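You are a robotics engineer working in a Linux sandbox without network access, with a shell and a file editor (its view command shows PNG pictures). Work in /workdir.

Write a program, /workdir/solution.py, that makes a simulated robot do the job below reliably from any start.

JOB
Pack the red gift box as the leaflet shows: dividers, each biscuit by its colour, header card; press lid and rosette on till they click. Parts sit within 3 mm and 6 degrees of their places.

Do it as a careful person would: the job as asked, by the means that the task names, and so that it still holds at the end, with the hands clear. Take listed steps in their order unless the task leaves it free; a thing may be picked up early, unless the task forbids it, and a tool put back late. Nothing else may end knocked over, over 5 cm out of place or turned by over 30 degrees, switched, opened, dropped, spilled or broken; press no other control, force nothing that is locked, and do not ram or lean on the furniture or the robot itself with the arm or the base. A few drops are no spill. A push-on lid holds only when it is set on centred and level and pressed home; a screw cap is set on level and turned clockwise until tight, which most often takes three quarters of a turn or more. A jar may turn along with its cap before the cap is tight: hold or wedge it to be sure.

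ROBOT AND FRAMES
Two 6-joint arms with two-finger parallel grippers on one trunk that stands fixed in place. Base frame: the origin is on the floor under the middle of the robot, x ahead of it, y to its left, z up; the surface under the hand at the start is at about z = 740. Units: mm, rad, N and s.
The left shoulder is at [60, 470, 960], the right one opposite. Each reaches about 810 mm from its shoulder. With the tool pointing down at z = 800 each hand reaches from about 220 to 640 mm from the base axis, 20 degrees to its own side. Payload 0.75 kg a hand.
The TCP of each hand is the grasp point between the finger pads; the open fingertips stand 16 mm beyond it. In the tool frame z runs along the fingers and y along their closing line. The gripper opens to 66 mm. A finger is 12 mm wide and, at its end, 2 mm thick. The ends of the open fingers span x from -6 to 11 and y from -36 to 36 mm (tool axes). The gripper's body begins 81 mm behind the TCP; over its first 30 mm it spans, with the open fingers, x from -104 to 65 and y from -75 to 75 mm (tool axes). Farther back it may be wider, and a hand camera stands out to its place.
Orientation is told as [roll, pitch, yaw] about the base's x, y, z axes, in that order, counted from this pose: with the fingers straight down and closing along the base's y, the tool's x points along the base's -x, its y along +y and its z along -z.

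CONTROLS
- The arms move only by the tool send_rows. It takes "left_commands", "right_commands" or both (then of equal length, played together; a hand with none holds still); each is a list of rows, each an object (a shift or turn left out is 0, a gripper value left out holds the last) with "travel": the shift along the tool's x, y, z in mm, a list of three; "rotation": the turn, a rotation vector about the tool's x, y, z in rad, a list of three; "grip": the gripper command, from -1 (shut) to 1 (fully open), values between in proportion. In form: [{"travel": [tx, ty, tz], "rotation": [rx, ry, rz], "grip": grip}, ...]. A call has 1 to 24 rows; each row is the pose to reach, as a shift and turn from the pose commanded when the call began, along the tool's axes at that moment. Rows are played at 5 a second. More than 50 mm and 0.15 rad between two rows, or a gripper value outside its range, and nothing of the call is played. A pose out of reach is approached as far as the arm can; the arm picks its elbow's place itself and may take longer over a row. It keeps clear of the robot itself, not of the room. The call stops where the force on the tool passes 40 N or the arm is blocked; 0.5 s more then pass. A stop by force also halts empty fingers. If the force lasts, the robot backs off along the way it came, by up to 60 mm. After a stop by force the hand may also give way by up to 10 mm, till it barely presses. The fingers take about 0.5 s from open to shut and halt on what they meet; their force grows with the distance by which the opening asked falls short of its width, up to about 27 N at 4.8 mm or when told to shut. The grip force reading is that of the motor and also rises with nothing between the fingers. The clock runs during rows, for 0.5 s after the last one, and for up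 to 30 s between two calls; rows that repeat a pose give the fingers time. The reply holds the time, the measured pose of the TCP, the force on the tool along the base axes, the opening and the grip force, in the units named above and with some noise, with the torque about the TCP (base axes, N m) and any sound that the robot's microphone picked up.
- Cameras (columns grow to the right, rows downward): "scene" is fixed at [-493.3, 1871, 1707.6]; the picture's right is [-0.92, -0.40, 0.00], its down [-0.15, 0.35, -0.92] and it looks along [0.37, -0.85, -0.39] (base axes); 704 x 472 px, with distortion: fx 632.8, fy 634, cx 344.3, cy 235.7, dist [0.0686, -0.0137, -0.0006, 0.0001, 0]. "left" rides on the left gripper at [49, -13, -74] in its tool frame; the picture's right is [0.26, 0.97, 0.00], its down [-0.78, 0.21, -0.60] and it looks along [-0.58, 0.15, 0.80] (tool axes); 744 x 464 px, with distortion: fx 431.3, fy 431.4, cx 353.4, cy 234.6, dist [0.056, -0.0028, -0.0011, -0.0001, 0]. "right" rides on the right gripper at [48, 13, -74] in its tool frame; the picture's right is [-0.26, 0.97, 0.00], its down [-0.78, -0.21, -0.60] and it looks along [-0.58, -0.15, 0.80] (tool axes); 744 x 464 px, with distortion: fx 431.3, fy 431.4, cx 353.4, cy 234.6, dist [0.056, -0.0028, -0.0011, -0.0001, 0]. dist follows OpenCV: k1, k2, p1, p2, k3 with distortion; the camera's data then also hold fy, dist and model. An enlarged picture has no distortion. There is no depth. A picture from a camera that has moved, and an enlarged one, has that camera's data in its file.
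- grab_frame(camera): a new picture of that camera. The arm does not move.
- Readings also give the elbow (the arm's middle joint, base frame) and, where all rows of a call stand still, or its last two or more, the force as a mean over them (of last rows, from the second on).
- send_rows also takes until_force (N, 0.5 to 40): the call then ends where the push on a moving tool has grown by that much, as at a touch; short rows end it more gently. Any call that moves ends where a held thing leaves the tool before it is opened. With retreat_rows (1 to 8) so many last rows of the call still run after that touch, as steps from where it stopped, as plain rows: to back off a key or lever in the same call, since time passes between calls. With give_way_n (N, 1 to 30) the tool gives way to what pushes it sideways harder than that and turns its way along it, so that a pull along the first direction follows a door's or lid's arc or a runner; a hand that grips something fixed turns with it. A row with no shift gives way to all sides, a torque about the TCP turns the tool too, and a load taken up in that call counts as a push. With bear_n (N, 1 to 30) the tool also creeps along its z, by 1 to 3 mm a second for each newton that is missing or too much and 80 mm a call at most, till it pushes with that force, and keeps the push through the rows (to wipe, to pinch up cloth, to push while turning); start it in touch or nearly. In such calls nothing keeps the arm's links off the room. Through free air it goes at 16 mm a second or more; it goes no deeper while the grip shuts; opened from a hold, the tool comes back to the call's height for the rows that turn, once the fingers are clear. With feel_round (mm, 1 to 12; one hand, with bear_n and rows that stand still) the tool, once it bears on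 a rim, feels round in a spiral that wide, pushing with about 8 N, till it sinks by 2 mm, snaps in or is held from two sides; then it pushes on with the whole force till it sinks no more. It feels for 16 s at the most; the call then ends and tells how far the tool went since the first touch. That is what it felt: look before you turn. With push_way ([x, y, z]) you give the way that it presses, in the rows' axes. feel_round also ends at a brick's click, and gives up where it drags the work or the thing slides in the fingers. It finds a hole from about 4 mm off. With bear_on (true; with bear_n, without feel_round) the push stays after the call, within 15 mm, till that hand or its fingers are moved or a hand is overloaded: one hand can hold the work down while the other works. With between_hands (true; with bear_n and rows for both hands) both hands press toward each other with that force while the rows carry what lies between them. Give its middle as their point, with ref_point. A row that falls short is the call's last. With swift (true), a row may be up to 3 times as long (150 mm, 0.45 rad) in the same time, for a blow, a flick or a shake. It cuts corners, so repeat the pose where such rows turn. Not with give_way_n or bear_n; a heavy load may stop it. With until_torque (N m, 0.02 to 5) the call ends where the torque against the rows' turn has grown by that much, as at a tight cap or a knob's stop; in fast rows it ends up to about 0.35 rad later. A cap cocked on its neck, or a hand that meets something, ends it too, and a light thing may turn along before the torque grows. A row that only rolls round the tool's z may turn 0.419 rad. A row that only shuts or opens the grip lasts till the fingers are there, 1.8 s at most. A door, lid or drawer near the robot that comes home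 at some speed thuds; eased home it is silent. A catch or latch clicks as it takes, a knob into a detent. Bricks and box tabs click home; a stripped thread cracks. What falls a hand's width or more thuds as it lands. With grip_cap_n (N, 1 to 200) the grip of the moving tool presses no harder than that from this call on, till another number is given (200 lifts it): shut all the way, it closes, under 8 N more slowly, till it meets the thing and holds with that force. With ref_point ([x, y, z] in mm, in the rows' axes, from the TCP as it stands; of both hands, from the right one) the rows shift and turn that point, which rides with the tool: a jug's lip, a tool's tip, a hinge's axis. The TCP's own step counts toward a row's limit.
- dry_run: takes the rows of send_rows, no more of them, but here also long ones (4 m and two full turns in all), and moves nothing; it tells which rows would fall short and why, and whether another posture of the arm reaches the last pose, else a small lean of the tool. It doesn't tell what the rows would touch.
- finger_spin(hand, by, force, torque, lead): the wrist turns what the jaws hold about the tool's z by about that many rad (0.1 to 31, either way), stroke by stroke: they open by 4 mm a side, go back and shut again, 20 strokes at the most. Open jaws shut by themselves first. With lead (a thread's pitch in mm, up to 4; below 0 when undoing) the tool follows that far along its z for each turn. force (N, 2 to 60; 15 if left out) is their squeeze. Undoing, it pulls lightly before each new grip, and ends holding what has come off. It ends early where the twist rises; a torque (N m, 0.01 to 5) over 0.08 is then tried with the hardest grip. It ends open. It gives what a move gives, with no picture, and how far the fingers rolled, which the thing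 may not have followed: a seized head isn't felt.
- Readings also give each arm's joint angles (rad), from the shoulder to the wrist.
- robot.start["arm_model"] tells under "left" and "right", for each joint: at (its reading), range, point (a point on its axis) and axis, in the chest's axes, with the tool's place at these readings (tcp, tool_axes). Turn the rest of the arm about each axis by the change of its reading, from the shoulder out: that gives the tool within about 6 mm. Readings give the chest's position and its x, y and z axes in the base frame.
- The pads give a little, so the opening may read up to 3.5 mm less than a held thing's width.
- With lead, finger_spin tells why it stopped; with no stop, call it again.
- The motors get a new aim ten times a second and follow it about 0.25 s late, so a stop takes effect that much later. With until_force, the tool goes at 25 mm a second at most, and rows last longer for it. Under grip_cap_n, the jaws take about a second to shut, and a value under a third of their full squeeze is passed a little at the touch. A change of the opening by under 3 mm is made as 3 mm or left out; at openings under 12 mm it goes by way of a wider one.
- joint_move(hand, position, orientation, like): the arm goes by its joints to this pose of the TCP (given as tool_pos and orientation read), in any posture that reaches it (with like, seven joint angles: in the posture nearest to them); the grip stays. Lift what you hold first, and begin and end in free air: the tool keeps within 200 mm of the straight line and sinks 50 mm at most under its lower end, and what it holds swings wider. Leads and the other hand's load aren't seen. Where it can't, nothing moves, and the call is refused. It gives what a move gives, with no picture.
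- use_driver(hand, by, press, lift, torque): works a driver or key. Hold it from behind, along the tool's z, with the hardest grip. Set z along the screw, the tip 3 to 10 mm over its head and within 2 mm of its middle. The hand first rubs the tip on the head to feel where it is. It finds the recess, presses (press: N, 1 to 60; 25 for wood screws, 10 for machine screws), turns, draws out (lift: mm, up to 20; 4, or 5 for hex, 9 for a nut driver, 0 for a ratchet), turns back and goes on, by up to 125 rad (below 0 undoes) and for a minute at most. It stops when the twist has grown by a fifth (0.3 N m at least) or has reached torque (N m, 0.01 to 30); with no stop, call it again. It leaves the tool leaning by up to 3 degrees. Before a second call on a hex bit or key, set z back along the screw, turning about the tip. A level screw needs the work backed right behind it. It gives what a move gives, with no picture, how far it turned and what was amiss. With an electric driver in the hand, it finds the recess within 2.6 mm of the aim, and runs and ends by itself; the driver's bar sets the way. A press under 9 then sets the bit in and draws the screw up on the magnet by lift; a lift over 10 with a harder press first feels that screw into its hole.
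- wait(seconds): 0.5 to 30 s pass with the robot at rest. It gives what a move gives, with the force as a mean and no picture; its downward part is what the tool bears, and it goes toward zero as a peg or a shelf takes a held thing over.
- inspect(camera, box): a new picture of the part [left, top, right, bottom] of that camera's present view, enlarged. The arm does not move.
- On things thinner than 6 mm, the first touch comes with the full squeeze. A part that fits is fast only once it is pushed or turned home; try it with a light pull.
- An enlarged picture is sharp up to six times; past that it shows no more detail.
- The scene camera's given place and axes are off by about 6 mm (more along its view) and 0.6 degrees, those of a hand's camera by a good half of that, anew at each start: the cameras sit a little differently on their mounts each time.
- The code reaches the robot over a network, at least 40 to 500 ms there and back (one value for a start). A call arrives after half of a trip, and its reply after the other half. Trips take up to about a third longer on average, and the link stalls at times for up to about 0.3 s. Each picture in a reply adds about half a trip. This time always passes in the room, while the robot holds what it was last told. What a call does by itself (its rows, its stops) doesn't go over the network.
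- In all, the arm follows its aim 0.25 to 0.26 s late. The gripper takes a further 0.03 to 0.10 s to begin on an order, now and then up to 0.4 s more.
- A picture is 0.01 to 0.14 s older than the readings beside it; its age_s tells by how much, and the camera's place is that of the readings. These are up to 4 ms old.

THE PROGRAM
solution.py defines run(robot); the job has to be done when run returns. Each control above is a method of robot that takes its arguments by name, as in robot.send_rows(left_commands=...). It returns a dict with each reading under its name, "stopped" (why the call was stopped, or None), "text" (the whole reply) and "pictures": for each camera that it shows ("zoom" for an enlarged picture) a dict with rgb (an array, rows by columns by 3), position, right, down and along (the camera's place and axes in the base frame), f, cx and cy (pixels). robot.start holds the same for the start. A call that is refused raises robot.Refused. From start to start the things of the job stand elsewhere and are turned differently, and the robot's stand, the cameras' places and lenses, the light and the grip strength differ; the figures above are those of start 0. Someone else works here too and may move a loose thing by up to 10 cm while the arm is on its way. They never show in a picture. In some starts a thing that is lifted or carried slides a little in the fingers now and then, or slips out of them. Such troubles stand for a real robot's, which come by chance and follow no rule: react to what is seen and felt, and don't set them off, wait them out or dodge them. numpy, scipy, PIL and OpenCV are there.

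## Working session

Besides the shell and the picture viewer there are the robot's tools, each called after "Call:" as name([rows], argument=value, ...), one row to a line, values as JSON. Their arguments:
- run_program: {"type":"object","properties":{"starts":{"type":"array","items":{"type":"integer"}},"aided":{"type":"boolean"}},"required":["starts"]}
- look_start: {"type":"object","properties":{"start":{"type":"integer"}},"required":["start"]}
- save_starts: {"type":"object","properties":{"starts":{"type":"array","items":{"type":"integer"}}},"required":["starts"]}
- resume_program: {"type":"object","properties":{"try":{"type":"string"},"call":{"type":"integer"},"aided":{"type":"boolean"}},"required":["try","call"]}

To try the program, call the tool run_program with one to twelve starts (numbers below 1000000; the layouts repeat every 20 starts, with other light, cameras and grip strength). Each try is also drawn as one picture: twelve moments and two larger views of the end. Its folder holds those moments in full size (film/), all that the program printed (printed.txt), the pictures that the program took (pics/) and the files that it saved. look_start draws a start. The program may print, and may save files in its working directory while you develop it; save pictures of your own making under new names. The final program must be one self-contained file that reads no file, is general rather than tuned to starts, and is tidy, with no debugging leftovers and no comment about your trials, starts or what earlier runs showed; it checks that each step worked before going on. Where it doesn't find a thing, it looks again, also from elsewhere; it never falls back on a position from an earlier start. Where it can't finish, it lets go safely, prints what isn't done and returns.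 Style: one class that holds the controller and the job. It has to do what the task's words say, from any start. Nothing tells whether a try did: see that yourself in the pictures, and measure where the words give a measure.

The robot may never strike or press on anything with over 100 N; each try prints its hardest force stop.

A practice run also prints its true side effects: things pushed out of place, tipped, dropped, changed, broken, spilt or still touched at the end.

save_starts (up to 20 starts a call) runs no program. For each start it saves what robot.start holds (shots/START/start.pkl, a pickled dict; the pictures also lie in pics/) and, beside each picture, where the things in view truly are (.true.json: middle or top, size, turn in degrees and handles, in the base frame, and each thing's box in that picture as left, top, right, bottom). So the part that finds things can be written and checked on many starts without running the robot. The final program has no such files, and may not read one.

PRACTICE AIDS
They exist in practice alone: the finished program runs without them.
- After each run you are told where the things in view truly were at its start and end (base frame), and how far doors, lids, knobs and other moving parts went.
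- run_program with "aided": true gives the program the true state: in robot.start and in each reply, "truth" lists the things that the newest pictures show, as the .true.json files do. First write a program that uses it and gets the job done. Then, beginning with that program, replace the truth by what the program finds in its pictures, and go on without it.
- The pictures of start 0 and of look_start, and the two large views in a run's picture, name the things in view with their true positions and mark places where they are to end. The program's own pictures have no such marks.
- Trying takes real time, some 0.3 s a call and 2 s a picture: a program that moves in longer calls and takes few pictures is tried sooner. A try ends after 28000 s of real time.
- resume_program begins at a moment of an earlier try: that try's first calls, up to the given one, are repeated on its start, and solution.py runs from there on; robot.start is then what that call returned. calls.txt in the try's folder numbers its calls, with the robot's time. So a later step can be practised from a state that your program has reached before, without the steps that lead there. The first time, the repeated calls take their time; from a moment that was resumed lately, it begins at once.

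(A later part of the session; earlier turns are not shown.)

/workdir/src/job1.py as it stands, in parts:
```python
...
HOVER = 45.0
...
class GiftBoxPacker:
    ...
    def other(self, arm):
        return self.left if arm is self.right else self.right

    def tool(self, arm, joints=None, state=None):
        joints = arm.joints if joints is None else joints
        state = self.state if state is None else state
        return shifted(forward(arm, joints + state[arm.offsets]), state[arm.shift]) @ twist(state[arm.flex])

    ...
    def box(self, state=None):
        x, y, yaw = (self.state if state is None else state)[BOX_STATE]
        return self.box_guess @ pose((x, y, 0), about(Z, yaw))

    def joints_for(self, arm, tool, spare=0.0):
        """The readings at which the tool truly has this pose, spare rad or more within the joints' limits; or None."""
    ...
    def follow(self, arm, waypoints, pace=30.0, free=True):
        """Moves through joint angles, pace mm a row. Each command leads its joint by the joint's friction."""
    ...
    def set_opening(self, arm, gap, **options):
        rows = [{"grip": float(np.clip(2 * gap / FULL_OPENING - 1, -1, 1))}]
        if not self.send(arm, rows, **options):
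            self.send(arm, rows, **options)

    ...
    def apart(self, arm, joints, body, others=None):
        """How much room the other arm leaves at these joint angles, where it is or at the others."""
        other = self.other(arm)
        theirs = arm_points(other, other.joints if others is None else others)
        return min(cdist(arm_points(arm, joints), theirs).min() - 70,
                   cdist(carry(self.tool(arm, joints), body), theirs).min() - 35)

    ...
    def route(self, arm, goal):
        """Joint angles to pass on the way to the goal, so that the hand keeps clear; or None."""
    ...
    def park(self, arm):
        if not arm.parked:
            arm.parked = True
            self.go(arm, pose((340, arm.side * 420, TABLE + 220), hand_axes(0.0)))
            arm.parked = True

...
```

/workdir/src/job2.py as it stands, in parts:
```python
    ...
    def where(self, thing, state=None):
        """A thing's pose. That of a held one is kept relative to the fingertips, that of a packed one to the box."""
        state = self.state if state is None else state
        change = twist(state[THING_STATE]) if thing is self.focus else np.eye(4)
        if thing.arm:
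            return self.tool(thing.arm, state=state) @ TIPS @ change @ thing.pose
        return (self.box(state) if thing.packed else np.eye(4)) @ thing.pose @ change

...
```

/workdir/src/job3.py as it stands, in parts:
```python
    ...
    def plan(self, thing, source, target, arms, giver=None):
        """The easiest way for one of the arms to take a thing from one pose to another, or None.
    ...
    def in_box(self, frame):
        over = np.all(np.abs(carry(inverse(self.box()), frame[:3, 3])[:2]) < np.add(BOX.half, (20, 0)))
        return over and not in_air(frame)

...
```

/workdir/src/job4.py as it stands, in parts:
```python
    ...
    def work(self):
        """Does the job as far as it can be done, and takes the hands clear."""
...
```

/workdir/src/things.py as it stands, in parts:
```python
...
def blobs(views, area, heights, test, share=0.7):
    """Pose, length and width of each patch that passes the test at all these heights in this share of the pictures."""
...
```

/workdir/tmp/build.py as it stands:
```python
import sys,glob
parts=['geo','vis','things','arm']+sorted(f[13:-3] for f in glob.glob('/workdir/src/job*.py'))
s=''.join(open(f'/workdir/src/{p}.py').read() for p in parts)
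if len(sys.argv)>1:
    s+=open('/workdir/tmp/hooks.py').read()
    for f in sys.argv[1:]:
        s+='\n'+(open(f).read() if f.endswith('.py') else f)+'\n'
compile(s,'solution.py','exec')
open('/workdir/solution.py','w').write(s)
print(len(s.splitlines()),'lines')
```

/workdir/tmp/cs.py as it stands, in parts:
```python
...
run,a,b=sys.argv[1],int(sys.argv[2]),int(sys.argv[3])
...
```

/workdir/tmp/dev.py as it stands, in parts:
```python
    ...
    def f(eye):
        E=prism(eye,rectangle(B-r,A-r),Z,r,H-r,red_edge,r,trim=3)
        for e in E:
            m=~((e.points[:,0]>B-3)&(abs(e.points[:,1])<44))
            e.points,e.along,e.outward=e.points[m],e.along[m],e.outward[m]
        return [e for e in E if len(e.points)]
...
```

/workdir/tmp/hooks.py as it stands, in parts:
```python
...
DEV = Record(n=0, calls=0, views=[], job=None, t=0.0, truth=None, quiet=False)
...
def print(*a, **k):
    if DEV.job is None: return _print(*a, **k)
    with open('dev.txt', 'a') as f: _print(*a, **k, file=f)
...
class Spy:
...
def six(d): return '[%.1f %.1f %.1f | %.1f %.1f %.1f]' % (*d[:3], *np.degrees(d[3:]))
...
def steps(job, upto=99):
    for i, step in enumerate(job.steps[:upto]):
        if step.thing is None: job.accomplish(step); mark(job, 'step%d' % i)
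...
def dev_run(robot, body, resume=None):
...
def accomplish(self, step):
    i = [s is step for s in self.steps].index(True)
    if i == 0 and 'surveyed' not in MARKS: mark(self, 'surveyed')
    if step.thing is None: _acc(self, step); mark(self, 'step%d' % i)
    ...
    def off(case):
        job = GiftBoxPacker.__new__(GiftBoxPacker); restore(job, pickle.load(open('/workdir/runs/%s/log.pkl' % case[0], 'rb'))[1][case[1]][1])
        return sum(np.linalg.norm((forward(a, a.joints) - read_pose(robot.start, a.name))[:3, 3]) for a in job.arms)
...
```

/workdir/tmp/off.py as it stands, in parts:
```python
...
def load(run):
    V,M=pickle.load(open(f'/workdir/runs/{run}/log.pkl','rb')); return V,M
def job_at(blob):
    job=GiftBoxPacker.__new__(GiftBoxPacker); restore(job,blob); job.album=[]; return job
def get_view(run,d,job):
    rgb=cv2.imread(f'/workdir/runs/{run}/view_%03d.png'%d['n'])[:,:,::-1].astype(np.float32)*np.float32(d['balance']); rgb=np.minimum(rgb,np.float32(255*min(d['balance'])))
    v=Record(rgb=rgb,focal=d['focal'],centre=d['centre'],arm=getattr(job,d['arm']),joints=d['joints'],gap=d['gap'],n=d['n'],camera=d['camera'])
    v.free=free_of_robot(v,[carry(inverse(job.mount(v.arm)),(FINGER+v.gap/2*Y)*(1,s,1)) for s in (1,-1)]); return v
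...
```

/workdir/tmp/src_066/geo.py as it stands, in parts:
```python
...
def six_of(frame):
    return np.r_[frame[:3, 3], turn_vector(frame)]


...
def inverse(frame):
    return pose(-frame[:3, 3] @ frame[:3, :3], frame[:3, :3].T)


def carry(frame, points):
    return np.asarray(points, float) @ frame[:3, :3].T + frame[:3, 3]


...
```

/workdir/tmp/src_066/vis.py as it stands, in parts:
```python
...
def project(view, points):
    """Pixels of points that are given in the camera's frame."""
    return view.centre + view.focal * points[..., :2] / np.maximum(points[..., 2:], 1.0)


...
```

```bash
cd /workdir; grep -v "settle\|  fit sight\|   slide" runs/068_start146/dev.txt | cut -c1-190 | head -130
```

```text
   sight True v0 74/92 rest 245/262 s8 82% in box [47.3 72.5 12.0 | 0.0 0.0 -45.0] 
   EXAM green True [-0.2 0.6 -0.0 | 0.0 0.0 -45.0] TRUE [0.2 1.0 0.0] 1.0
SHOVE (-3, 2)
   TOUCH left tilt 0.54 yaw -37
   STROKE green [-4.11  2.03  0.  ] 15
   sight True v3 65/71 rest 244/263 s6 88% in box [43.9 72.0 12.0 | -0.0 -0.0 -0.0] 
   EXAM green True [-3.7 0.2 -0.0 | -0.0 -0.0 -0.0] TRUE [-3.0 0.3 0.0] 3.1
   TOUCH left tilt 0.58 yaw -23
   STROKE green [ 4.84 -0.34  0.  ] 15
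   sight True v6 68/76 rest 245/258 s4 88% in box [46.0 72.4 12.0 | -0.0 0.0 -0.0] 
   EXAM green True [-1.6 0.5 -0.0 | -0.0 0.0 -0.0] TRUE [-1.0 0.3 0.0] 1.1
   TOUCH left tilt 0.58 yaw -30
   STROKE green [ 3.38 -1.07  0.  ] 10
   sight True v9 73/86 rest 239/261 s5 81% in box [48.4 72.2 12.0 | -0.0 0.0 -0.0] 
   EXAM green True [0.7 0.4 -0.0 | -0.0 0.0 -0.0] TRUE [1.1 0.3 0.0] 1.1
CENTRED True
PICK card None right cost 8.1 at [369.4  -55.48]  to [75.27  0.   36.76] offset -22.0 tilt 0.30 call 728 view 11
   sight True v11 146/146 rest 235/355 s8 101% in box [-161.2 -1.5 43.3 | -0.0 0.6 0.5] 
   WAY (0.36, -1)
   sight True v13 217/216 rest 150/182 s11 101% in box [73.3 -0.3 88.0 | 8.3 -20.4 1.7] in hand [0.3 0.1 0.4 | -0.1 0.4 -0.0]
   sight True v15 208/137 rest 100/116 s6 115% in box [73.5 -1.4 63.4 | 8.7 -20.8 1.7] in hand [0.9 0.1 0.1 | -0.0 0.5 -0.0]
   nudge [-0.03 -3.9  -0.  ] [73.8 -6.2 52.0 | 8.8 -20.2 1.3] [ 5.  4. -2.]
   sight True v17 127/101 rest 98/107 s3 120% in box [75.7 -0.3 46.8 | 0.3 -21.0 0.1] in hand [0.9 0.1 0.5 | -0.0 0.4 -0.1]
   SINKS 6.5 True height 10.4
   sight True v19 243/240 rest 109/125 s5 101% in box [88.6 0.3 38.5 | -0.5 2.6 0.1] 
   LEFT card True [1.0 0.3 -0.5 | -0.5 2.6 0.1] TRUE [2.4 1.0 -0.0] 2.6
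== mark step17 call 761 t 1694 view 21 cpu 11
PICK lid None right cost 2.0 at [ 634.65 -331.48]  to [ 0.   0.  37.5] offset 0.0 tilt 0.45 call 761 view 21
   sight True v21 96/97 rest 0/0 s5 100% in box [97.9 -274.1 8.3 | -0.1 -0.1 -21.5] 
SLIP 18 -10 -125 45
Trouble: the lid is not between the fingers
   fit spot_fallen_lid<spot v22 417/618 rest 0/0 s10 58%
   SPOT lid [-5.8 -121.9 37.4 | 7.5 -4.0 15.0] views [22, 23, 24]
box [538.13 -56.52] leaflet [117.   113.59] 1
long (562 -57 -1) long (514 -56 -1) short(539 -9 -91) short(538 -105 -91) short(538 -57 -91) card(626 -57 -1) brown(495 15 -46) brown(587 -81 44) green(587 15 -1) green(491 -80 44) brown(539
PICK lid None right cost 2.2 at [ 531.23 -178.32]  to [ 0.   0.  37.5] offset 0.0 tilt 0.45 call 782 view 25
   sight True v25 63/91 rest 38/54 s9 54% in box [-4.1 -120.6 36.4 | 5.1 -2.3 13.1] 
SLIP 18 -85 20 45
Trouble: the lid is not between the fingers
   fit spot_fallen_lid<spot v26 328/606 rest 0/0 s3 42%
   SPOT lid [-82.5 18.4 39.5 | -3.2 -11.0 -5.3] views [26, 27, 28]
box [537.87 -56.75] leaflet [117.38 113.7 ] 0
long (562 -57 -0) long (514 -57 -0) short(538 -9 -90) short(537 -105 -90) short(538 -57 -90) card(625 -57 -0) brown(494 14 -45) brown(587 -81 45) green(587 15 -0) green(491 -80 45) brown(539
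PICK lid None right cost 2.4 at [455.47 -37.68]  to [ 0.   0.  37.5] offset 0.0 tilt 0.30 call 810 view 29
   sight True v29 89/97 rest 196/219 s4 90% in box [-82.1 19.0 38.2 | -3.3 -9.2 -4.2] 
SLIP 18 -25 -45 45
Trouble: the lid is not between the fingers
   fit spot_fallen_lid<spot v30 271/496 rest 0/0 s1 46%
   SPOT lid [-26.6 -47.1 39.2 | 1.0 -1.0 16.6] views [30, 31, 32]
box [537.96 -56.82] leaflet [117.3  113.76] 0
long (562 -57 -0) long (514 -57 -0) short(538 -9 -90) short(538 -105 -90) short(538 -57 -90) card(626 -58 -0) brown(494 14 -45) brown(587 -81 45) green(587 15 -0) green(491 -80 45) brown(539
PICK lid None right cost 2.0 at [ 511.02 -103.73]  to [ 0.   0.  37.5] offset 0.0 tilt 0.45 call 830 view 33
   sight True v33 58/89 rest 132/174 s4 44% in box [-25.5 -46.9 40.0 | -0.6 -2.5 14.9] 
   sight True v34 53/193 rest 182/242 s9 19% in box [0.2 -1.6 53.7 | 0.8 -0.2 -0.7] in hand [0.8 -0.1 1.7 | -0.3 -1.2 0.8]
   sight True v36 110/187 rest 163/242 s10 47% in box [-1.7 -1.1 48.7 | 0.2 0.1 0.4] in hand [1.2 -0.0 0.7 | -0.8 -1.3 0.5]
   sight True v38 109/150 rest 137/190 s4 66% in box [0.6 0.4 38.5 | -0.1 -0.0 -0.3] in hand [1.6 -0.0 -0.4 | -0.8 -0.8 0.4]
   SINKS -4 True height 1.0
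   call 862 send_rows stopped: None | right joints allow a turn about the tool's z of: [2.618, -3.316] heard: snap
   PRESS 3 [ 4.  3. -2.] tilt 0.44 [ 0.1  0.3 -0.4][11. 11. 10.] [-0.1 -0.2 -1.2][ 9.  8. 14.] [-1.  -1.  -0.9][ 4.  3. -2.]
   sight True v40 127/161 rest 216/260 s5 73% in box [0.1 0.1 37.2 | -0.1 -0.1 -0.2] 
   LEFT lid True [0.1 0.1 -0.3 | -0.1 -0.1 -0.2] 
== mark step18 call 868 t 1917 view 42 cpu 39
calls 870 views 42 cpu 39
```

```bash
cd /workdir; for r in 05 06; do for f in runs/${r}[0-9]_start*/; do cat $f/dev.txt $f/printed.txt 2>/dev/null | grep -h "Trouble\|Not done" | grep -v "^EXC" | sed "s|^|$(basename $f) |" ; done; done | grep -v "^067\|^068" | awk '{k=$1; $1=""; a[$0]=a[$0]" "k; n[$0]++} END{for(i in a) print n[i], i, "::", substr(a[i],1,150)}' | sort -rn; ls -d runs/0[56][0-9]_start* | wc -l
```

```text
14  Trouble: no finger gets at the biscuit ::  064_start126 064_start126 064_start126 064_start126 064_start126 064_start126 064_start126 064_start126 066_start2026 066_start2026 066_start2026 066
10  Trouble: the right arm cannot reach its goal ::  055_start2007 055_start2007 061_start87 061_start87 062_start2019 062_start2019 064_start126 064_start126 066_start2028 066_start2028
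8  Trouble: the lid is not where it was ::  054_start63 061_start99 062_start2015 065_start145 066_start2024 066_start2024 066_start2024 066_start2024
6  Trouble: the biscuit is not between the fingers ::  052_start44 052_start44 053_start44 053_start44 053_start44 066_start2024
5  Trouble: the right arm cannot reach along its way ::  055_start2007 061_start87 062_start2019 064_start126 066_start2028
4  Trouble: the lid is not between the fingers ::  064_start114 064_start118 065_start144 066_start2024
3  Trouble: the rosette is not where it was ::  061_start88 066_start2026 066_start2034
3  Trouble: a biscuit is not seen to lie in its place ::  064_start101 064_start126 066_start2026
2  Trouble: the rosette is not between the fingers ::  061_start94 066_start2025
2  Trouble: the right arm met something on its way ::  064_start118 066_start2024
1  Trouble: the short divider is not where it was ::  061_start98
1  Trouble: the lid does not go on ::  062_start2022
1  Trouble: the biscuit is not where it was ::  065_start148
1  Trouble: no lid could be brought to its place ::  066_start2024
1  Not done: lid, rosette ::  066_start2024
97
```

```bash
cd /workdir; for r in 061_start87 064_start126; do echo == $r; grep -n "Trouble: the right" runs/$r/dev.txt | head -3; n=$(grep -n "Trouble: the right" runs/$r/dev.txt | head -1 | cut -d: -f1); sed -n "$((n-22)),$((n+22))p" runs/$r/dev.txt | cut -c1-170; done; for r in 064_start118 061_start94; do echo == $r; n=$(grep -n "Trouble" runs/$r/dev.txt | head -1 | cut -d: -f1); sed -n "$((n-10)),$((n+14))p" runs/$r/dev.txt | cut -c1-220; done
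```

```text
== 061_start87
514:Trouble: the right arm cannot reach along its way
516:Trouble: the right arm cannot reach its goal
518:Trouble: the right arm cannot reach its goal
   sight True v223 180/244 rest 239/311 s11 73% in box [0.6 0.6 37.1 | -0.3 0.3 -0.3] 
   LEFT lid True [0.6 0.6 -0.4 | -0.3 0.3 -0.3] 
== mark step18 call 801 t 1439 view 225 cpu 103
PICK rosette None right cost 3.6 at [ 475.42 -412.94]  to [ 0.  0. 53.] offset 0.0 tilt 0.45 call 801 view 225
   sight True v225 36/49 rest 178/455 s6 57% in box [-22.9 -411.0 13.2 | 0.1 -0.1 89.1] 
   slide True [0.6 -1.3 -1.6 | -0.3 0.1 0.1] [-7.  1. -2.] gap 59.8 call 805
   settle 2 True [0.8 -0.2 0.5 | 0.1 0.3 0.3]
   slide True [1.2 -0.9 -1.5 | -0.2 -0.0 0.2] [-7.  0. -1.] gap 59.8 call 808
   settle 4 True [0.2 -0.3 0.5 | -0.2 0.3 0.0]
   slide True [3.0 -1.3 1.1 | -0.1 -0.2 0.2] [ 8. -2. -1.] gap 42.5 call 814
   slide True [-0.2 1.0 3.7 | 0.2 0.0 0.1] [-8. -9. -1.] gap 42.5 call 818
   sight True v226 79/113 rest 306/507 s17 66% in box [0.5 1.2 81.8 | 2.8 -3.8 45.8] in hand [-1.0 -0.1 2.0 | -0.8 -4.2 0.1]
   slide True [1.6 0.0 2.9 | 0.1 -0.2 -0.2] [8. 9. 2.] gap 42.5 call 821
   settle 1 True [-0.8 -0.3 0.5 | -0.1 0.4 0.3]
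   sight True v228 78/105 rest 266/501 s13 62% in box [-1.0 -0.9 71.8 | 0.3 2.2 45.6] in hand [-0.8 0.0 1.9 | -1.7 -2.6 0.3]
   settle 3 True [0.4 -0.0 -0.9 | 0.0 0.1 0.1]
   settle 0 True [0.4 -0.0 0.0 | 0.0 0.1 0.1]
   slide True [-1.4 -0.6 -1.4 | -0.1 0.3 0.1] [ -9. -10.  -2.] gap 42.0 call 829
   sight True v230 79/109 rest 263/504 s26 62% in box [-2.0 -1.1 60.9 | 3.3 -7.6 45.5] in hand [-1.1 0.1 2.2 | -1.7 -10.7 0.2]
   SINKS 8 False height 11.2
   slide True [0.4 1.0 -0.9 | 0.1 0.1 -0.0] [11. 12. -0.] gap 42.0 call 832
   sight True v232 70/99 rest 272/468 s44 71% in box [-1.6 -1.0 82.4 | 6.2 -13.4 45.6] in hand [-2.2 -0.2 3.2 | -2.1 -17.3 0.1]
Trouble: the right arm cannot reach along its way
   slide True [-0.7 0.7 -1.8 | 0.1 0.1 0.0] [ 0.  3. -2.] gap 42.0 call 835
Trouble: the right arm cannot reach its goal
   slide True [0.2 1.7 2.8 | 0.4 0.1 0.1] [-4. -3. -1.] gap 42.0 call 836
Trouble: the right arm cannot reach its goal
   slide True [-0.0 0.6 -1.3 | 0.1 -0.0 0.0] [ 7. 10. -0.] gap 42.0 call 837
   slide True [-1.7 -0.5 -3.0 | 0.1 0.6 0.2] [-4.  0. -2.] gap 42.0 call 839
   settle 1 True [0.7 -0.3 0.4 | -0.1 -0.0 0.2]
   slide True [-2.2 -0.5 -2.4 | -0.0 0.4 0.1] [ 0. -0. -3.] gap 42.0 call 841
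   slide True [4.9 -0.2 4.0 | -0.2 -0.7 0.2] [ 4.  1. -1.] gap 60.1 call 843
PICK rosette None right cost 8.1 at [ 475.42 -412.95]  to [-123.07 -134.28   13.  ] offset 0.0 tilt 0.00 call 849 view 236
   sight True v236 70/72 rest 0/0 s0 99% in box [-22.5 -414.1 13.1 | -0.0 -0.1 -0.5] 
   slide True [0.3 -1.6 -0.5 | -0.1 0.3 -0.1] [-2. -1. -3.] gap 60.1 call 853
   settle 1 True [0.0 -0.5 -0.2 | 0.0 0.4 -0.2]
   slide True [-1.9 -0.7 -1.0 | -0.2 0.3 0.1] [-6. -2. -2.] gap 60.1 call 855
   settle 7 True [-0.2 -1.0 -1.0 | -0.1 0.2 -0.3]
   slide True [3.4 -0.1 1.4 | 0.1 -0.4 -0.3] [8. 1. 0.] gap 41.9 call 864
   slide True [-1.2 -0.7 -2.8 | -0.2 0.1 -0.0] [-4. -4. -2.] gap 41.9 call 866
   settle 1 True [-0.7 -0.4 -1.3 | -0.0 -0.0 -0.0]
   slide True [1.2 1.2 0.3 | 0.2 -0.3 0.1] [ 3.  2. -1.] gap 41.9 call 868
   slide True [1.9 0.7 1.9 | 0.4 -0.3 -0.2] [ 7.  6. -1.] gap 59.8 call 870
PICK rosette None right cost 3.1 at [ 370.74 -135.92]  to [ 0.  0. 53.] offset 0.0 tilt 0.45 call 870 view 237
   sight True v237 44/56 rest 165/453 s5 61% in box [-121.6 -134.6 13.1 | 0.1 -0.1 59.6] 
== 064_start126
633:Trouble: the right arm cannot reach along its way
635:Trouble: the right arm cannot reach its goal
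637:Trouble: the right arm cannot reach its goal
   sight True v254 161/237 rest 235/298 s5 63% in box [0.1 0.1 37.1 | 0.1 0.0 0.1] 
   LEFT lid True [0.1 0.1 -0.4 | 0.1 0.0 0.1] 
== mark step18 call 936 t 2400 view 256 cpu 323
PICK rosette None right cost 3.6 at [ 388.27 -444.34]  to [ 0.  0. 53.] offset 0.0 tilt 0.45 call 936 view 256
   sight True v256 50/50 rest 0/0 s0 102% in box [-151.0 -386.6 13.2 | -0.1 -0.1 -105.0] 
   slide True [-0.7 0.5 -0.7 | 0.2 0.3 -0.1] [-0. -0. -1.] gap 59.8 call 941
   settle 0 True [-0.7 0.5 -0.7 | 0.2 0.3 -0.1]
   slide True [0.0 -0.3 -0.9 | -0.1 -0.1 0.0] [ 5.  0. -1.] gap 59.8 call 942
   settle 0 True [0.0 -0.3 -0.9 | -0.1 -0.1 0.0]
   slide True [-1.1 0.9 -1.9 | 0.3 0.3 0.2] [ 2.  1. -1.] gap 42.8 call 944
   slide True [1.0 -0.0 -0.4 | -0.1 0.0 0.0] [3. 2. 0.] gap 42.8 call 948
   sight True v257 101/124 rest 212/525 s10 81% in box [1.7 -0.2 75.2 | 2.0 -3.1 45.0] in hand [0.3 0.1 1.8 | -0.9 -3.6 0.1]
   slide True [-0.5 -1.6 -0.7 | -0.3 0.3 -0.2] [-10.  -9.  -2.] gap 42.8 call 951
   settle 1 True [0.5 0.8 0.5 | 0.2 -0.1 0.2]
   sight True v259 96/119 rest 205/505 s4 80% in box [0.6 0.8 71.4 | 1.1 0.2 45.4] in hand [0.2 0.3 2.0 | -1.8 -3.6 0.3]
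   settle 3 True [-0.2 0.3 1.3 | -0.1 0.3 0.0]
   settle 0 True [-0.2 0.3 0.0 | -0.1 0.3 0.0]
   slide True [-1.5 -0.7 -1.5 | -0.0 0.1 0.1] [ 2.  2. -2.] gap 42.6 call 959
   sight True v261 86/113 rest 197/495 s23 76% in box [-1.4 -0.6 59.9 | 3.5 -8.6 45.4] in hand [0.1 0.3 2.1 | -2.0 -12.8 0.2]
   SINKS 8 False height 10.5
   slide True [-1.8 -1.7 -7.2 | -0.5 0.5 -0.1] [ 7.  5. -2.] gap 42.6 call 962
   sight True v263 94/123 rest 233/545 s13 77% in box [-2.8 -1.9 78.2 | 7.2 -17.5 45.3] in hand [-0.3 0.2 1.8 | -1.9 -23.0 -0.0]
Trouble: the right arm cannot reach along its way
   slide True [-1.6 -1.5 -7.6 | -0.4 0.6 0.1] [-2. -2. -2.] gap 42.6 call 965
Trouble: the right arm cannot reach its goal
   slide True [-0.6 -0.5 -8.0 | -0.3 0.5 -0.1] [14. 12.  0.] gap 42.6 call 966
Trouble: the right arm cannot reach its goal
   slide True [-1.3 -1.1 -9.0 | -0.5 0.5 -0.0] [16. 14. -1.] gap 42.6 call 967
   slide True [-1.1 0.2 -0.6 | -0.0 0.2 -0.1] [ 0.  1. -2.] gap 42.6 call 970
   settle 1 True [-0.4 -0.2 -0.4 | -0.1 0.0 0.2]
   slide True [-0.5 -0.3 -0.8 | 0.1 0.1 0.4] [ 1.  2. -1.] gap 42.6 call 972
   slide True [-3.7 0.2 -0.8 | 0.1 0.2 0.3] [-0. -1. -0.] gap 59.6 call 974
PICK rosette None right cost 9.6 at [ 388.27 -444.34]  to [-133.93  -65.4    13.  ] offset 0.0 tilt 0.00 call 981 view 267
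   sight True v267 70/72 rest 0/0 s1 99% in box [-150.4 -387.5 12.8 | -0.1 -0.0 -0.1] 
   slide True [-1.2 0.5 0.1 | -0.1 0.2 0.2] [-3.  1. -1.] gap 59.6 call 985
   settle 1 True [0.1 -0.7 0.2 | -0.0 -0.1 -0.2]
   slide True [-0.1 -0.4 -1.2 | -0.1 0.0 0.2] [ 2.  1. -3.] gap 59.6 call 987
   settle 0 True [-0.1 -0.4 -1.2 | -0.1 0.0 0.2]
   slide True [-2.4 -0.2 -0.5 | -0.1 0.2 0.1] [ 2. -0. -2.] gap 42.8 call 989
   slide True [-1.0 -0.3 0.6 | -0.1 0.1 0.0] [-2. -1. -1.] gap 42.8 call 991
   settle 1 True [0.3 0.2 0.7 | 0.1 -0.2 0.2]
   slide True [-0.6 0.7 0.4 | 0.3 0.2 -0.1] [-3. -3. -1.] gap 42.8 call 993
   slide True [-1.5 -1.4 -5.2 | -0.2 0.3 -0.1] [ 0.  1. -3.] gap 59.8 call 995
PICK rosette None right cost 2.4 at [ 402.86 -123.93]  to [ 0.  0. 53.] offset 0.0 tilt 0.45 call 995 view 268
   sight True v268 42/49 rest 177/410 s4 77% in box [-133.8 -64.9 13.4 | 0.1 -0.1 44.9] 
== 064_start118
== mark step17 call 995 t 2061 view 252 cpu 226
PICK lid None right cost 2.7 at [ 666.4  -374.84]  to [ 0.   0.  37.5] offset 0.0 tilt 0.60 call 995 view 252
   sight True v252 106/107 rest 0/0 s2 100% in box [127.5 -363.6 8.8 | 0.1 -0.1 -19.7] 
   slide True [-0.2 0.4 -0.0 | -0.1 -0.0 -0.2] [ 0. -0.  0.] gap 34.0 call 999
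   settle 0 True [-0.2 0.4 -0.0 | -0.1 -0.0 -0.2]
   slide True [-0.9 0.8 0.6 | 0.1 -0.0 -0.1] [-2.  0. -2.] gap 34.0 call 1000
   settle 3 True [-0.1 0.0 0.9 | 0.2 -0.3 0.2]
   slide True [-1.0 0.2 -5.0 | 0.0 0.5 -0.3] [ 6.  2. -4.] gap 16.8 call 1005
TWISTED 10.2
   call 1007 send_rows stopped: stopped in row 7 (right hand): the held thing left the tool; the commanded pose is now the measured one | right joints allow a turn about the tool's z of: [2.967, -2.967] stopped in row 7 
Trouble: the right arm met something on its way
Trouble: the lid is not between the fingers
box [537.24 -11.21] leaflet [147.15  25.17] 0
long (561 -11 -0) long (513 -11 -0) short(537 -11 -90) short(537 -59 -90) short(537 37 -90) card(625 -12 -0) brown(537 -83 45) brown(489 62 -45) pink(585 -83 45) green(584 60 -0) green(489 -35 -45) brown(585 -36 -0) pink
PICK lid None right cost 2.6 at [ 619.84 -364.89]  to [ 0.   0.  37.5] offset 0.0 tilt 0.45 call 1017 view 256
   sight True v256 118/119 rest 0/0 s3 100% in box [81.7 -354.3 8.7 | 0.2 -0.1 -24.1] 
   slide True [0.8 -0.2 -0.9 | -0.1 -0.1 -0.0] [ 9.  1. -2.] gap 34.0 call 1021
   settle 0 True [0.8 -0.2 -0.9 | -0.1 -0.1 -0.0]
   slide True [-0.8 -0.0 0.3 | 0.1 0.2 0.0] [-8. -1. -0.] gap 34.0 call 1022
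   settle 1 True [-0.6 -0.4 0.5 | -0.1 0.1 0.1]
   slide True [-0.6 0.3 -3.6 | -0.0 0.3 0.2] [ 5.  1. -2.] gap 16.8 call 1025
   slide True [-1.0 -0.7 -0.3 | -0.1 0.3 0.3] [-13. -13.  -2.] gap 16.8 call 1029
   sight True v257 93/215 rest 232/275 s11 32% in box [-0.5 -1.3 57.7 | 0.2 0.3 0.3] in hand [-0.9 -0.1 0.4 | 0.1 -0.0 0.2]
   slide True [0.7 0.0 1.1 | 0.2 -0.2 -0.1] [12. 12. -1.] gap 16.8 call 1032
   settle 0 True [0.7 0.0 1.1 | 0.2 -0.2 -0.1]
== 061_start94
   slide True [-1.4 -0.0 -4.1 | -0.0 0.4 0.1] [12. 12. -1.] gap 33.6 call 779
   sight True v220 163/213 rest 279/320 s7 70% in box [0.6 0.3 36.8 | -0.0 0.1 -0.0] 
   LEFT lid True [0.6 0.3 -0.7 | -0.0 0.1 -0.0] 
== mark step18 call 782 t 1560 view 222 cpu 130
PICK rosette None right cost 1.9 at [ 502.48 -541.4 ]  to [ 0.  0. 53.] offset 0.0 tilt 0.30 call 782 view 222
   sight True v222 56/56 rest 0/0 s0 102% in box [16.0 -479.7 13.1 | -0.1 -0.2 -14.4] 
   slide True [-1.5 -1.0 1.3 | -0.1 0.1 -0.1] [-1.  0. -2.] gap 59.8 call 786
   settle 1 True [0.7 0.4 1.6 | -0.1 -0.6 -0.2]
   slide True [-1.7 -0.4 -0.7 | 0.1 0.3 -0.1] [ 2.  0. -2.] gap 59.8 call 788
   settle 1 True [-0.3 0.6 -0.4 | 0.2 -0.1 0.2]
Trouble: the rosette is not between the fingers
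   slide True [0.7 -0.8 0.1 | -0.2 -0.1 -0.1] [ 1. -1. -1.] gap 60.5 call 792
box [491.58 -62.17] leaflet [154.6   51.38] 0
long (468 -62 -1) long (516 -62 -1) short(491 -110 -91) short(492 -14 -91) short(492 -62 -91) lid(492 -62 -1) card(579 -63 -1) brown(490 -134 44) brown(444 10 -46) pink(492 9 -1) green(540 9 -46) green(443 -87 -46) brown
PICK rosette None right cost 2.0 at [ 536.46 -597.62]  to [ 0.  0. 53.] offset 0.0 tilt 0.30 call 799 view 226
   sight True v226 55/55 rest 0/0 s0 102% in box [50.7 -536.2 12.9 | -0.0 -0.2 -14.4] 
   slide True [-0.1 -0.8 0.1 | -0.0 -0.2 0.1] [ 2.  0. -1.] gap 59.8 call 803
   settle 0 True [-0.1 -0.8 0.1 | -0.0 -0.2 0.1]
   slide True [0.5 -0.2 0.2 | 0.1 -0.1 0.2] [ 5. -1. -2.] gap 59.8 call 804
   settle 0 True [0.5 -0.2 0.2 | 0.1 -0.1 0.2]
   slide True [-1.0 0.6 0.5 | -0.0 -0.1 0.0] [ 3.  0. -2.] gap 42.7 call 806
   slide True [1.0 0.2 1.3 | 0.0 -0.3 0.2] [ 5.  4. -0.] gap 42.7 call 809
   sight True v227 92/108 rest 380/591 s9 85% in box [-0.2 -0.4 81.0 | 1.0 -5.7 44.9] in hand [0.1 0.2 -1.2 | 1.1 -5.1 -0.1]
   slide True [0.1 -0.1 -0.7 | -0.0 0.2 -0.3] [4. 3. 0.] gap 42.7 call 812
   settle 0 True [0.1 -0.1 -0.7 | -0.0 0.2 -0.3]
```

```bash
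cd /workdir; cat > tmp/x3.py <<'EOF'
def en_route(job, cases):
    """cases: {step index: share of the way at which the fingers open}"""
    deliver = job.deliver
    def dropping(plan):
        i = next(i for i, s in enumerate(job.steps) if s.thing is None)
        if i in cases and plan.meeting is None and job.in_box(job.box() @ plan.place):
            share, arm = cases.pop(i), plan.arm
            goal = job.joints_for(arm, job.goal(arm, plan.place, HOVER))
            if job.apart(arm, goal, job.body(arm)) <= 10 or job.route(arm, goal) is None: job.park(job.other(arm))
            way = [arm.joints, *job.route(arm, goal)]
            fine = np.vstack([np.linspace(a, b, 30) for a, b in zip(way, way[1:])])
            gone = np.r_[0, np.cumsum(np.linalg.norm(np.diff([job.tool(arm, j)[:3, 3] for j in fine], axis=0), axis=1))]
            k = int(np.searchsorted(gone, share * gone[-1])); k = min(k, len(fine) - 1)
            job.follow(arm, [*way[1:k // 30 + 1], fine[k]], 25.0)
            print('SLIP', i, '%.2f' % share, six(six_of(inverse(job.box()) @ job.where(plan.thing))), 'view', DEV.n)
            job.set_opening(arm, plan.thing.kind.opening); job.set_opening(arm, plan.thing.kind.opening); arm.gap = 0.0
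            job.surveys0 = job.surveys
            raise RuntimeError('slipped')
        deliver(plan)
    job.deliver = dropping
    withdraw = job.withdraw
    def w(arm, *a):
        empty = arm.gap == 0.0 and arm.held is not None
        withdraw(arm, *a)
        if empty: arm.gap = 0.0
    job.withdraw = w
    survey = job.survey
    def limited():
        if job.surveys >= getattr(job, 'surveys0', 99) + 1: raise KeyError('surveys')
        survey()
    job.survey = limited
def body(job):
    rng = np.random.default_rng(int(abs(job.left.joints.sum()) * 1e4)); DEV.abort = 1
    en_route(job, {18: rng.uniform(0.15, 0.95), 19: rng.uniform(0.2, 1.0)})
    job.work()
def run(robot): dev_run(robot, body)
EOF
cat > tmp/x4.py <<'EOF'
def body(job):
    DEV.abort = 1
    en_route(job, {18: 0.5, 19: 0.9})
    for step in job.steps[17:]: job.accomplish(step)
    for arm in job.arms: job.park(arm)
def run(robot): dev_run(robot, body, ('065_start146', 'step16'))
EOF
python tmp/build.py tmp/x1.py tmp/x3.py tmp/x4.py
```

```text
2449 lines
```

Call:
resume_program(try="065_start146", call=665, aided=true)

```text
start 146: the program ran to its end; ended at 1838 s after 175 calls; force stops 0; side effects: none; picture: runs/069_start146/film.png
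truly, at the start (base frame, mm): long divider middle [464.0, -300.0, 762.0], turned -90.0 degrees; long divider middle [496.0, -300.0, 762.0], turned -90.0 degrees; short divider middle [368.0, -300.0, 762.0], turned -90.0 degrees; short divider middle [400.0, -300.0, 762.0], turned -90.0 degrees; short divider middle [432.0, -300.0, 762.0], turned -90.0 degrees; iced biscuit middle [472.0, 256.0, 752.0], turned -147.0 degrees; iced biscuit middle [386.0, 135.0, 752.0], turned -52.0 degrees; iced biscuit middle [394.0, 200.0, 752.0], turned -35.0 degrees; iced biscuit middle [416.0, 335.0, 752.0], turned 27.0 degrees; iced biscuit middle [463.0, 191.0, 752.0], turned 18.0 degrees; iced biscuit middle [481.0, 321.0, 752.0], turned 155.0 degrees; iced biscuit middle [406.0, 266.0, 752.0], turned -54.0 degrees; iced biscuit middle [526.0, 180.0, 752.0], turned -101.0 degrees; iced biscuit middle [538.0, 244.0, 752.0], turned 119.0 degrees; iced biscuit middle [448.0, 123.0, 752.0], turned -121.0 degrees; iced biscuit middle [515.0, 112.0, 752.0], turned -129.0 degrees
truly, at the end (base frame, mm): long divider middle [519.0, -54.0, 758.0], turned -90.0 degrees; long divider middle [567.0, -54.0, 758.0], turned -90.0 degrees; short divider middle [543.0, -6.0, 758.0], turned 0.0 degrees; short divider middle [543.0, -54.0, 758.0], turned 180.0 degrees; short divider middle [543.0, -102.0, 758.0], turned 180.0 degrees; iced biscuit middle [499.0, 16.0, 752.0], turned -157.0 degrees; iced biscuit middle [591.0, -125.0, 752.0], turned -66.0 degrees; iced biscuit middle [495.0, -77.0, 752.0], turned -50.0 degrees; iced biscuit middle [496.0, -126.0, 752.0], turned -10.0 degrees; iced biscuit middle [591.0, 19.0, 752.0], turned -130.0 degrees; iced biscuit middle [543.0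, -78.0, 752.0], turned -115.0 degrees; iced biscuit middle [544.0, -123.0, 752.0], turned -131.0 degrees; iced biscuit middle [592.0, -30.0, 752.0], turned -150.0 degrees; iced biscuit middle [592.0, -76.0, 752.0], turned -114.0 degrees; iced biscuit middle [496.0, -29.0, 752.0], turned -116.0 degrees; header card middle [631.0, -53.0, 779.0], turned -90.0 degrees
EXC KeyError('surveys')
```

```bash
cd /workdir; grep -v "settle\|  fit sight\|   slide" runs/069_start146/dev.txt | cut -c1-190 | sed -n '10,70p'
```

```text
   LEFT card True [0.9 0.7 -0.6 | -0.6 2.6 0.1] TRUE [1.4 1.1 -0.0] 1.8
== mark step17 call 697 t 1532 view 10 cpu 5
PICK lid None right cost 2.0 at [ 634.65 -331.48]  to [ 0.   0.  37.5] offset 0.0 tilt 0.45 call 697 view 10
   sight True v10 96/96 rest 0/0 s5 101% in box [94.6 -275.2 8.3 | -0.1 -0.1 -22.1] 
SLIP 18 0.50 [50.0 -179.3 139.1 | 0.1 -0.1 -13.6] view 11
Trouble: slipped
Trouble: the lid is not between the fingers
   fit spot_fallen_lid<spot v11 508/578 rest 0/0 s0 81%
   SPOT lid [40.1 -174.3 32.4 | 9.0 6.6 -9.5] views [11, 12, 13]
box [538.99 -56.49] leaflet [117.08 112.59] 0
long (563 -57 -0) long (515 -56 -0) short(539 -8 -90) short(539 -104 -90) short(539 -56 -90) card(627 -57 -0) brown(495 14 -45) brown(588 -81 45) green(588 16 -45) green(492 -80 45) brown(54
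PICK lid None right cost 1.9 at [ 579.03 -230.83]  to [ 0.   0.  37.5] offset 0.0 tilt 0.45 call 722 view 14
   sight True v14 71/97 rest 20/30 s8 58% in box [39.3 -175.0 32.5 | 10.0 7.3 -10.2] 
   call 731 send_rows stopped: stopped in row 7 (right hand): the held thing left the tool; the commanded pose is now the measured one | right joints allow a turn about the tool's z of: [3.1
Trouble: the lid is not between the fingers
   fit spot_fallen_lid<spot v15 529/627 rest 0/0 s5 77%
   SPOT lid [39.5 -163.8 31.2 | 8.4 6.5 -15.1] views [15, 16, 17]
   SPOT lid [46.6 -160.5 9.0 | 0.0 0.0 -17.9] views [15, 16, 17]
box [539.24 -55.98] leaflet [116.78 112.14] 0
long (563 -56 -0) long (515 -56 -0) short(539 -8 -90) short(539 -104 -90) short(539 -56 -90) card(627 -56 -0) brown(495 15 -45) brown(588 -80 45) green(588 16 -45) green(492 -79 45) brown(54
PICK lid None right cost 4.2 at [ 578.52 -219.87]  to [ 0.   0.  37.5] offset 0.0 tilt 0.45 call 742 view 18
   sight True v18 94/97 rest 10/15 s0 97% in box [39.4 -163.5 31.1 | 8.7 6.2 -15.1] 
   sight True v19 39/166 rest 197/240 s18 14% in box [1.1 -0.9 55.7 | -0.2 0.7 0.2] in hand [0.8 -0.4 0.5 | -0.0 0.4 -0.2]
   sight True v21 91/161 rest 174/222 s10 54% in box [-0.8 0.3 51.9 | 0.3 0.1 0.1] in hand [1.1 0.2 -0.3 | -0.2 0.4 -0.1]
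   sight True v23 79/122 rest 136/188 s11 58% in box [1.4 0.5 38.2 | 0.0 0.4 -0.1] in hand [1.0 -0.3 0.2 | 0.0 1.3 -0.1]
   SINKS -4 True height 0.7
   call 773 send_rows stopped: None | right joints allow a turn about the tool's z of: [2.269, -3.665] heard: snap
   PRESS 4 [-10.  -9.  -2.] tilt 0.47 [-0.2 -0.1 -0.2][ 3.  4. 11.] [-0.3 -0.1 -0.2][-6. -5. 13.] [-0.9 -0.6 -1.3][-7. -7. 13.] [-1.4 -1.  -1. ][-10.  -9.  -2.]
   sight True v25 107/161 rest 193/243 s10 67% in box [0.4 0.3 36.9 | -0.1 0.2 0.1] 
   LEFT lid True [0.4 0.3 -0.6 | -0.1 0.2 0.1] 
== mark step18 call 779 t 1703 view 27 cpu 27
PICK rosette None right cost 3.6 at [ 387.9  -444.73]  to [ 0.  0. 53.] offset 0.0 tilt 0.45 call 779 view 27
   sight True v27 44/44 rest 0/0 s0 103% in box [-151.6 -390.7 12.9 | 0.1 -0.0 -104.8] 
SLIP 19 0.90 [1.6 -13.6 125.1 | 0.9 2.0 39.8] view 28
Trouble: slipped
Trouble: the rosette is not between the fingers
   sight False v28 11/115 rest 558/675 s11 7% in box [0.0 0.0 53.0 | 0.0 0.0 0.0] 
   EXAM rosette False [0.0 0.0 0.0 | 0.0 0.0 0.0] 
box [538.81 -55.52] leaflet [117.01 111.88] 0
long (563 -56 -0) long (515 -55 -0) short(539 -8 -90) short(539 -104 -90) short(539 -56 -90) card(626 -56 -0) brown(495 15 -45) brown(588 -80 45) green(588 17 -45) green(492 -79 45) brown(54
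box [538.9  -55.41] leaflet [116.94 111.74] 0
long (563 -55 -0) long (515 -55 -0) short(539 -7 -90) short(539 -103 -90) short(539 -55 -90) card(627 -56 -0) brown(495 16 -45) brown(588 -80 45) green(588 17 -45) green(492 -79 45) brown(54
  dev_run:2316
  body:2446
  accomplish:2342
  accomplish:2146
  limited:2433
 KeyError('surveys')
calls 840 views 47 cpu 37
```

```bash
cd /workdir; cat tmp/cs.py; python - <<'EOF'
import cv2,numpy as np
ims=[cv2.imread('/workdir/runs/069_start146/view_%03d.png'%n)[::-1,::-1] for n in (12,14,16,28,31,32)]
ims=[cv2.resize(i,(640,400)) for i in ims]
cv2.imwrite('/workdir/tmp/a.jpg',np.vstack([np.hstack(ims[i:i+2]) for i in (0,2,4)]),[1,80])
EOF
awk '/call 722 view 14/{f=1} f' runs/069_start146/dev.txt | head -12 | cut -c1-200
```

```text
import sys,glob,cv2,numpy as np
run,a,b=sys.argv[1],int(sys.argv[2]),int(sys.argv[3])
P=[p for p in sorted(glob.glob('runs/%s/pics/*.png'%run)) if a<=int(p.split('/')[-1].split('_')[0])<=b]
ims=[]
for p in P:
    im=cv2.resize(cv2.imread(p)[::-1,::-1],(266,166)); cv2.putText(im,p.split('/')[-1][:-4],(4,14),0,0.5,(0,255,255),2); ims.append(im)
while len(ims)%6: ims.append(0*ims[0])
cv2.imwrite('tmp/a.jpg',np.vstack([np.hstack(ims[i:i+6]) for i in range(0,len(ims),6)]),[1,85]); print(len(P))
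PICK lid None right cost 1.9 at [ 579.03 -230.83]  to [ 0.   0.  37.5] offset 0.0 tilt 0.45 call 722 view 14
   sight True v14 71/97 rest 20/30 s8 58% in box [39.3 -175.0 32.5 | 10.0 7.3 -10.2] 
   slide True [-0.0 1.8 1.3 | 0.2 -0.1 0.2] [-1. -1. -1.] gap 33.8 call 726
   settle 1 True [-0.1 0.9 1.1 | -0.0 -0.0 0.4]
   slide True [0.1 0.7 0.6 | 0.0 -0.0 0.2] [ 2.  2. -1.] gap 33.8 call 728
   settle 1 True [-0.5 0.0 0.5 | 0.0 0.2 0.2]
   call 731 send_rows stopped: stopped in row 7 (right hand): the held thing left the tool; the commanded pose is now the measured one | right joints allow a turn about the tool's z of: [3.142, -2.793
   slide False [-0.1 -0.0 1.0 | -0.1 -0.1 -0.1] [-6. -2. -1.] gap 0.0 call 731
Trouble: the lid is not between the fingers
   slide True [1.7 -0.1 -0.6 | 0.0 -0.2 0.1] [9. 3. 1.] gap 34.0 call 735
   fit spot_fallen_lid<spot v15 529/627 rest 0/0 s5 77%
   SPOT lid [39.5 -163.8 31.2 | 8.4 6.5 -15.1] views [15, 16, 17]
```

View /workdir/tmp/a.jpg

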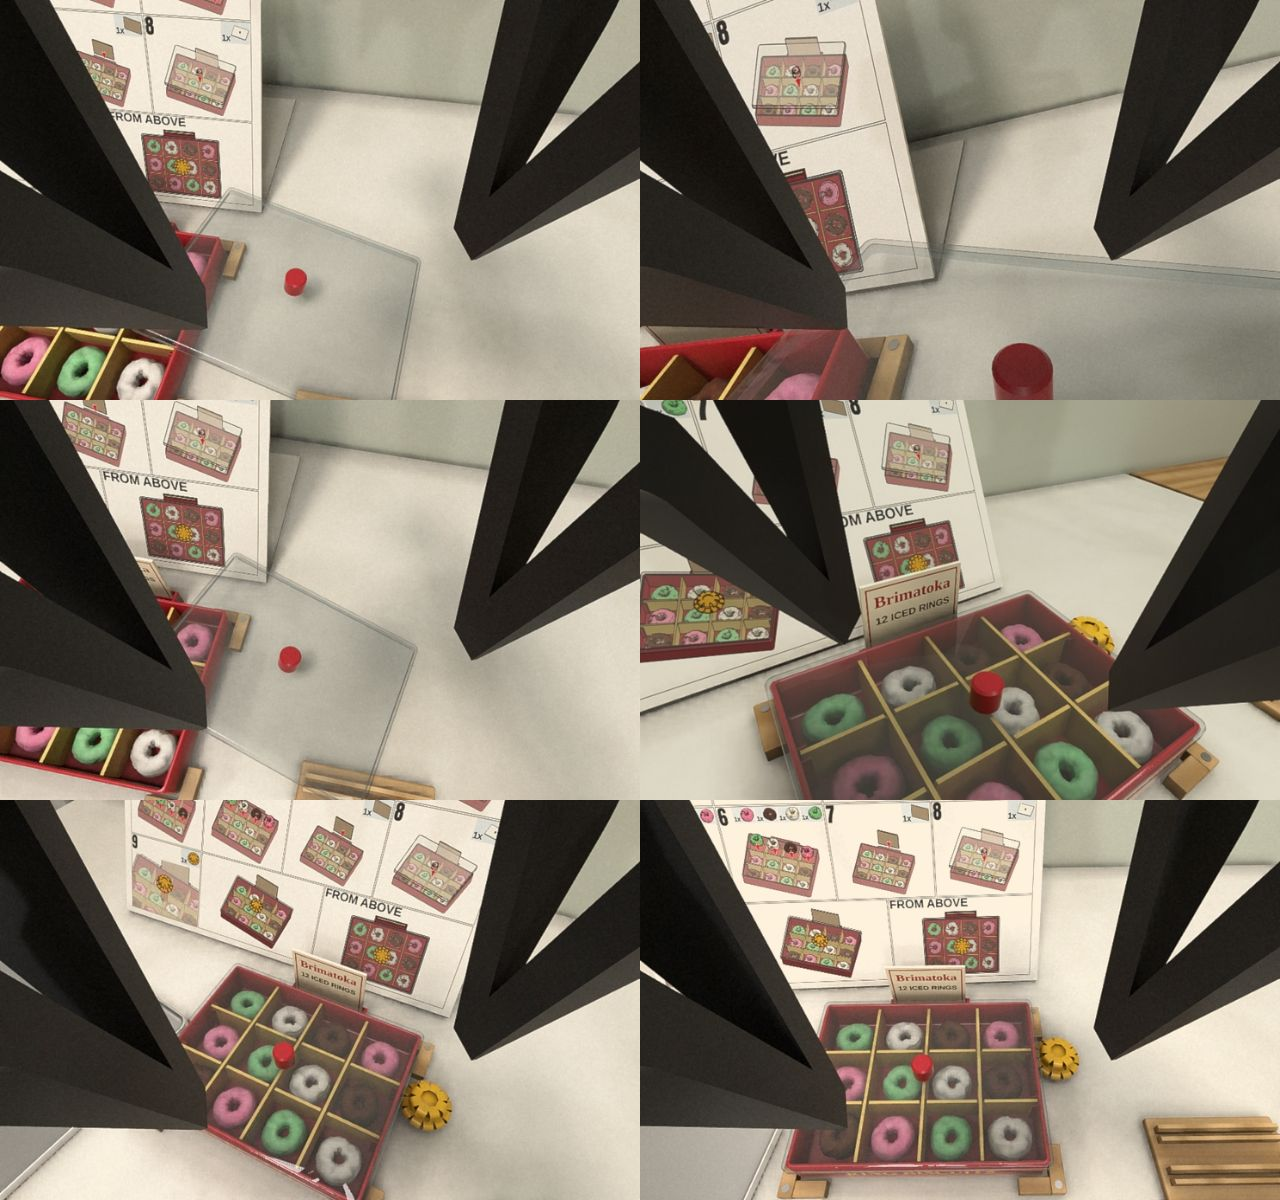

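```bash
cd /workdir; cat > tmp/t1.py <<'EOF'
exec(open('tmp/off.py').read())
run='069_start146'; V,M=load(run); job=job_at(V[-1]['state'])
print([(d['n'],d['who']) for d in V[27:]])
for sel in (V[30:33],V[33:]):
    views=[get_view(run,d,job) for d in sel]
    area=(job.box()[:2,3],(220,220))
    print([(carry(inverse(job.box()),f[:3,3]),l,w) for f,l,w in blobs(views,area,[13.0],is_yellow) if l>20])
ims=[]
for n,p in ((27,(387.9,-444.7,753)),(30,None),(31,None),(32,None)):
    v=get_view(run,V[n],job); p=carry(job.box(),(30,-128,13)) if p is None else np.array(p)
    c=project(v,carry(inverse(v.camera),p)).astype(int); im=np.pad(v.rgb,((100,100),(100,100),(0,0)))[c[1]+30:c[1]+170,c[0]+30:c[0]+170]
    ims.append(cv2.resize(im[::-1,::-1,::-1].astype(np.uint8),(350,350)))
cv2.imwrite('tmp/a.jpg',np.hstack(ims))
EOF
python tmp/t1.py
```

```text
[(27, 'close_on'), (28, 'examine'), (29, 'examine'), (30, 'overlook'), (31, 'overlook'), (32, 'overlook'), (33, 'overlook'), (34, 'overlook'), (35, 'overlook'), (36, 'overlook'), (37, 'overlook'), (38, 'overlook'), (39, 'overlook'), (40, 'overlook'), (41, 'overlook'), (42, 'overlook'), (43, 'overlook'), (44, 'overlook'), (45, 'overlook'), (46, 'overlook')]
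[(array([177.39, 152.62,  13.  ]), 32.729573249816895, 22.29405641555786), (array([155.65, 121.59,  13.  ]), 22.76839828491211, 7.1151251792907715), (array([-18.17,   8.7 ,  13.  ]), 194.92046356201172, 15.036721229553223), (array([30.22,  7.77, 13.  ]), 192.1306915283203, 38.42613887786865), (array([  27.08, -123.18,   13.  ]), 45.0, 39.0)]
[(array([176.46, 109.72,  13.  ]), 52.41917037963867, 9.9846031665802), (array([-10.28,  32.77,  13.  ]), 27.155877113342285, 3.861614942550659), (array([37.23, 19.39, 13.  ]), 48.16483497619629, 7.86517596244812), (array([-12.25, -34.94,  13.  ]), 83.71416091918945, 11.773863315582275), (array([  28.6 , -129.92,   13.  ]), 49.56138610839844, 31.620168685913086)]
```

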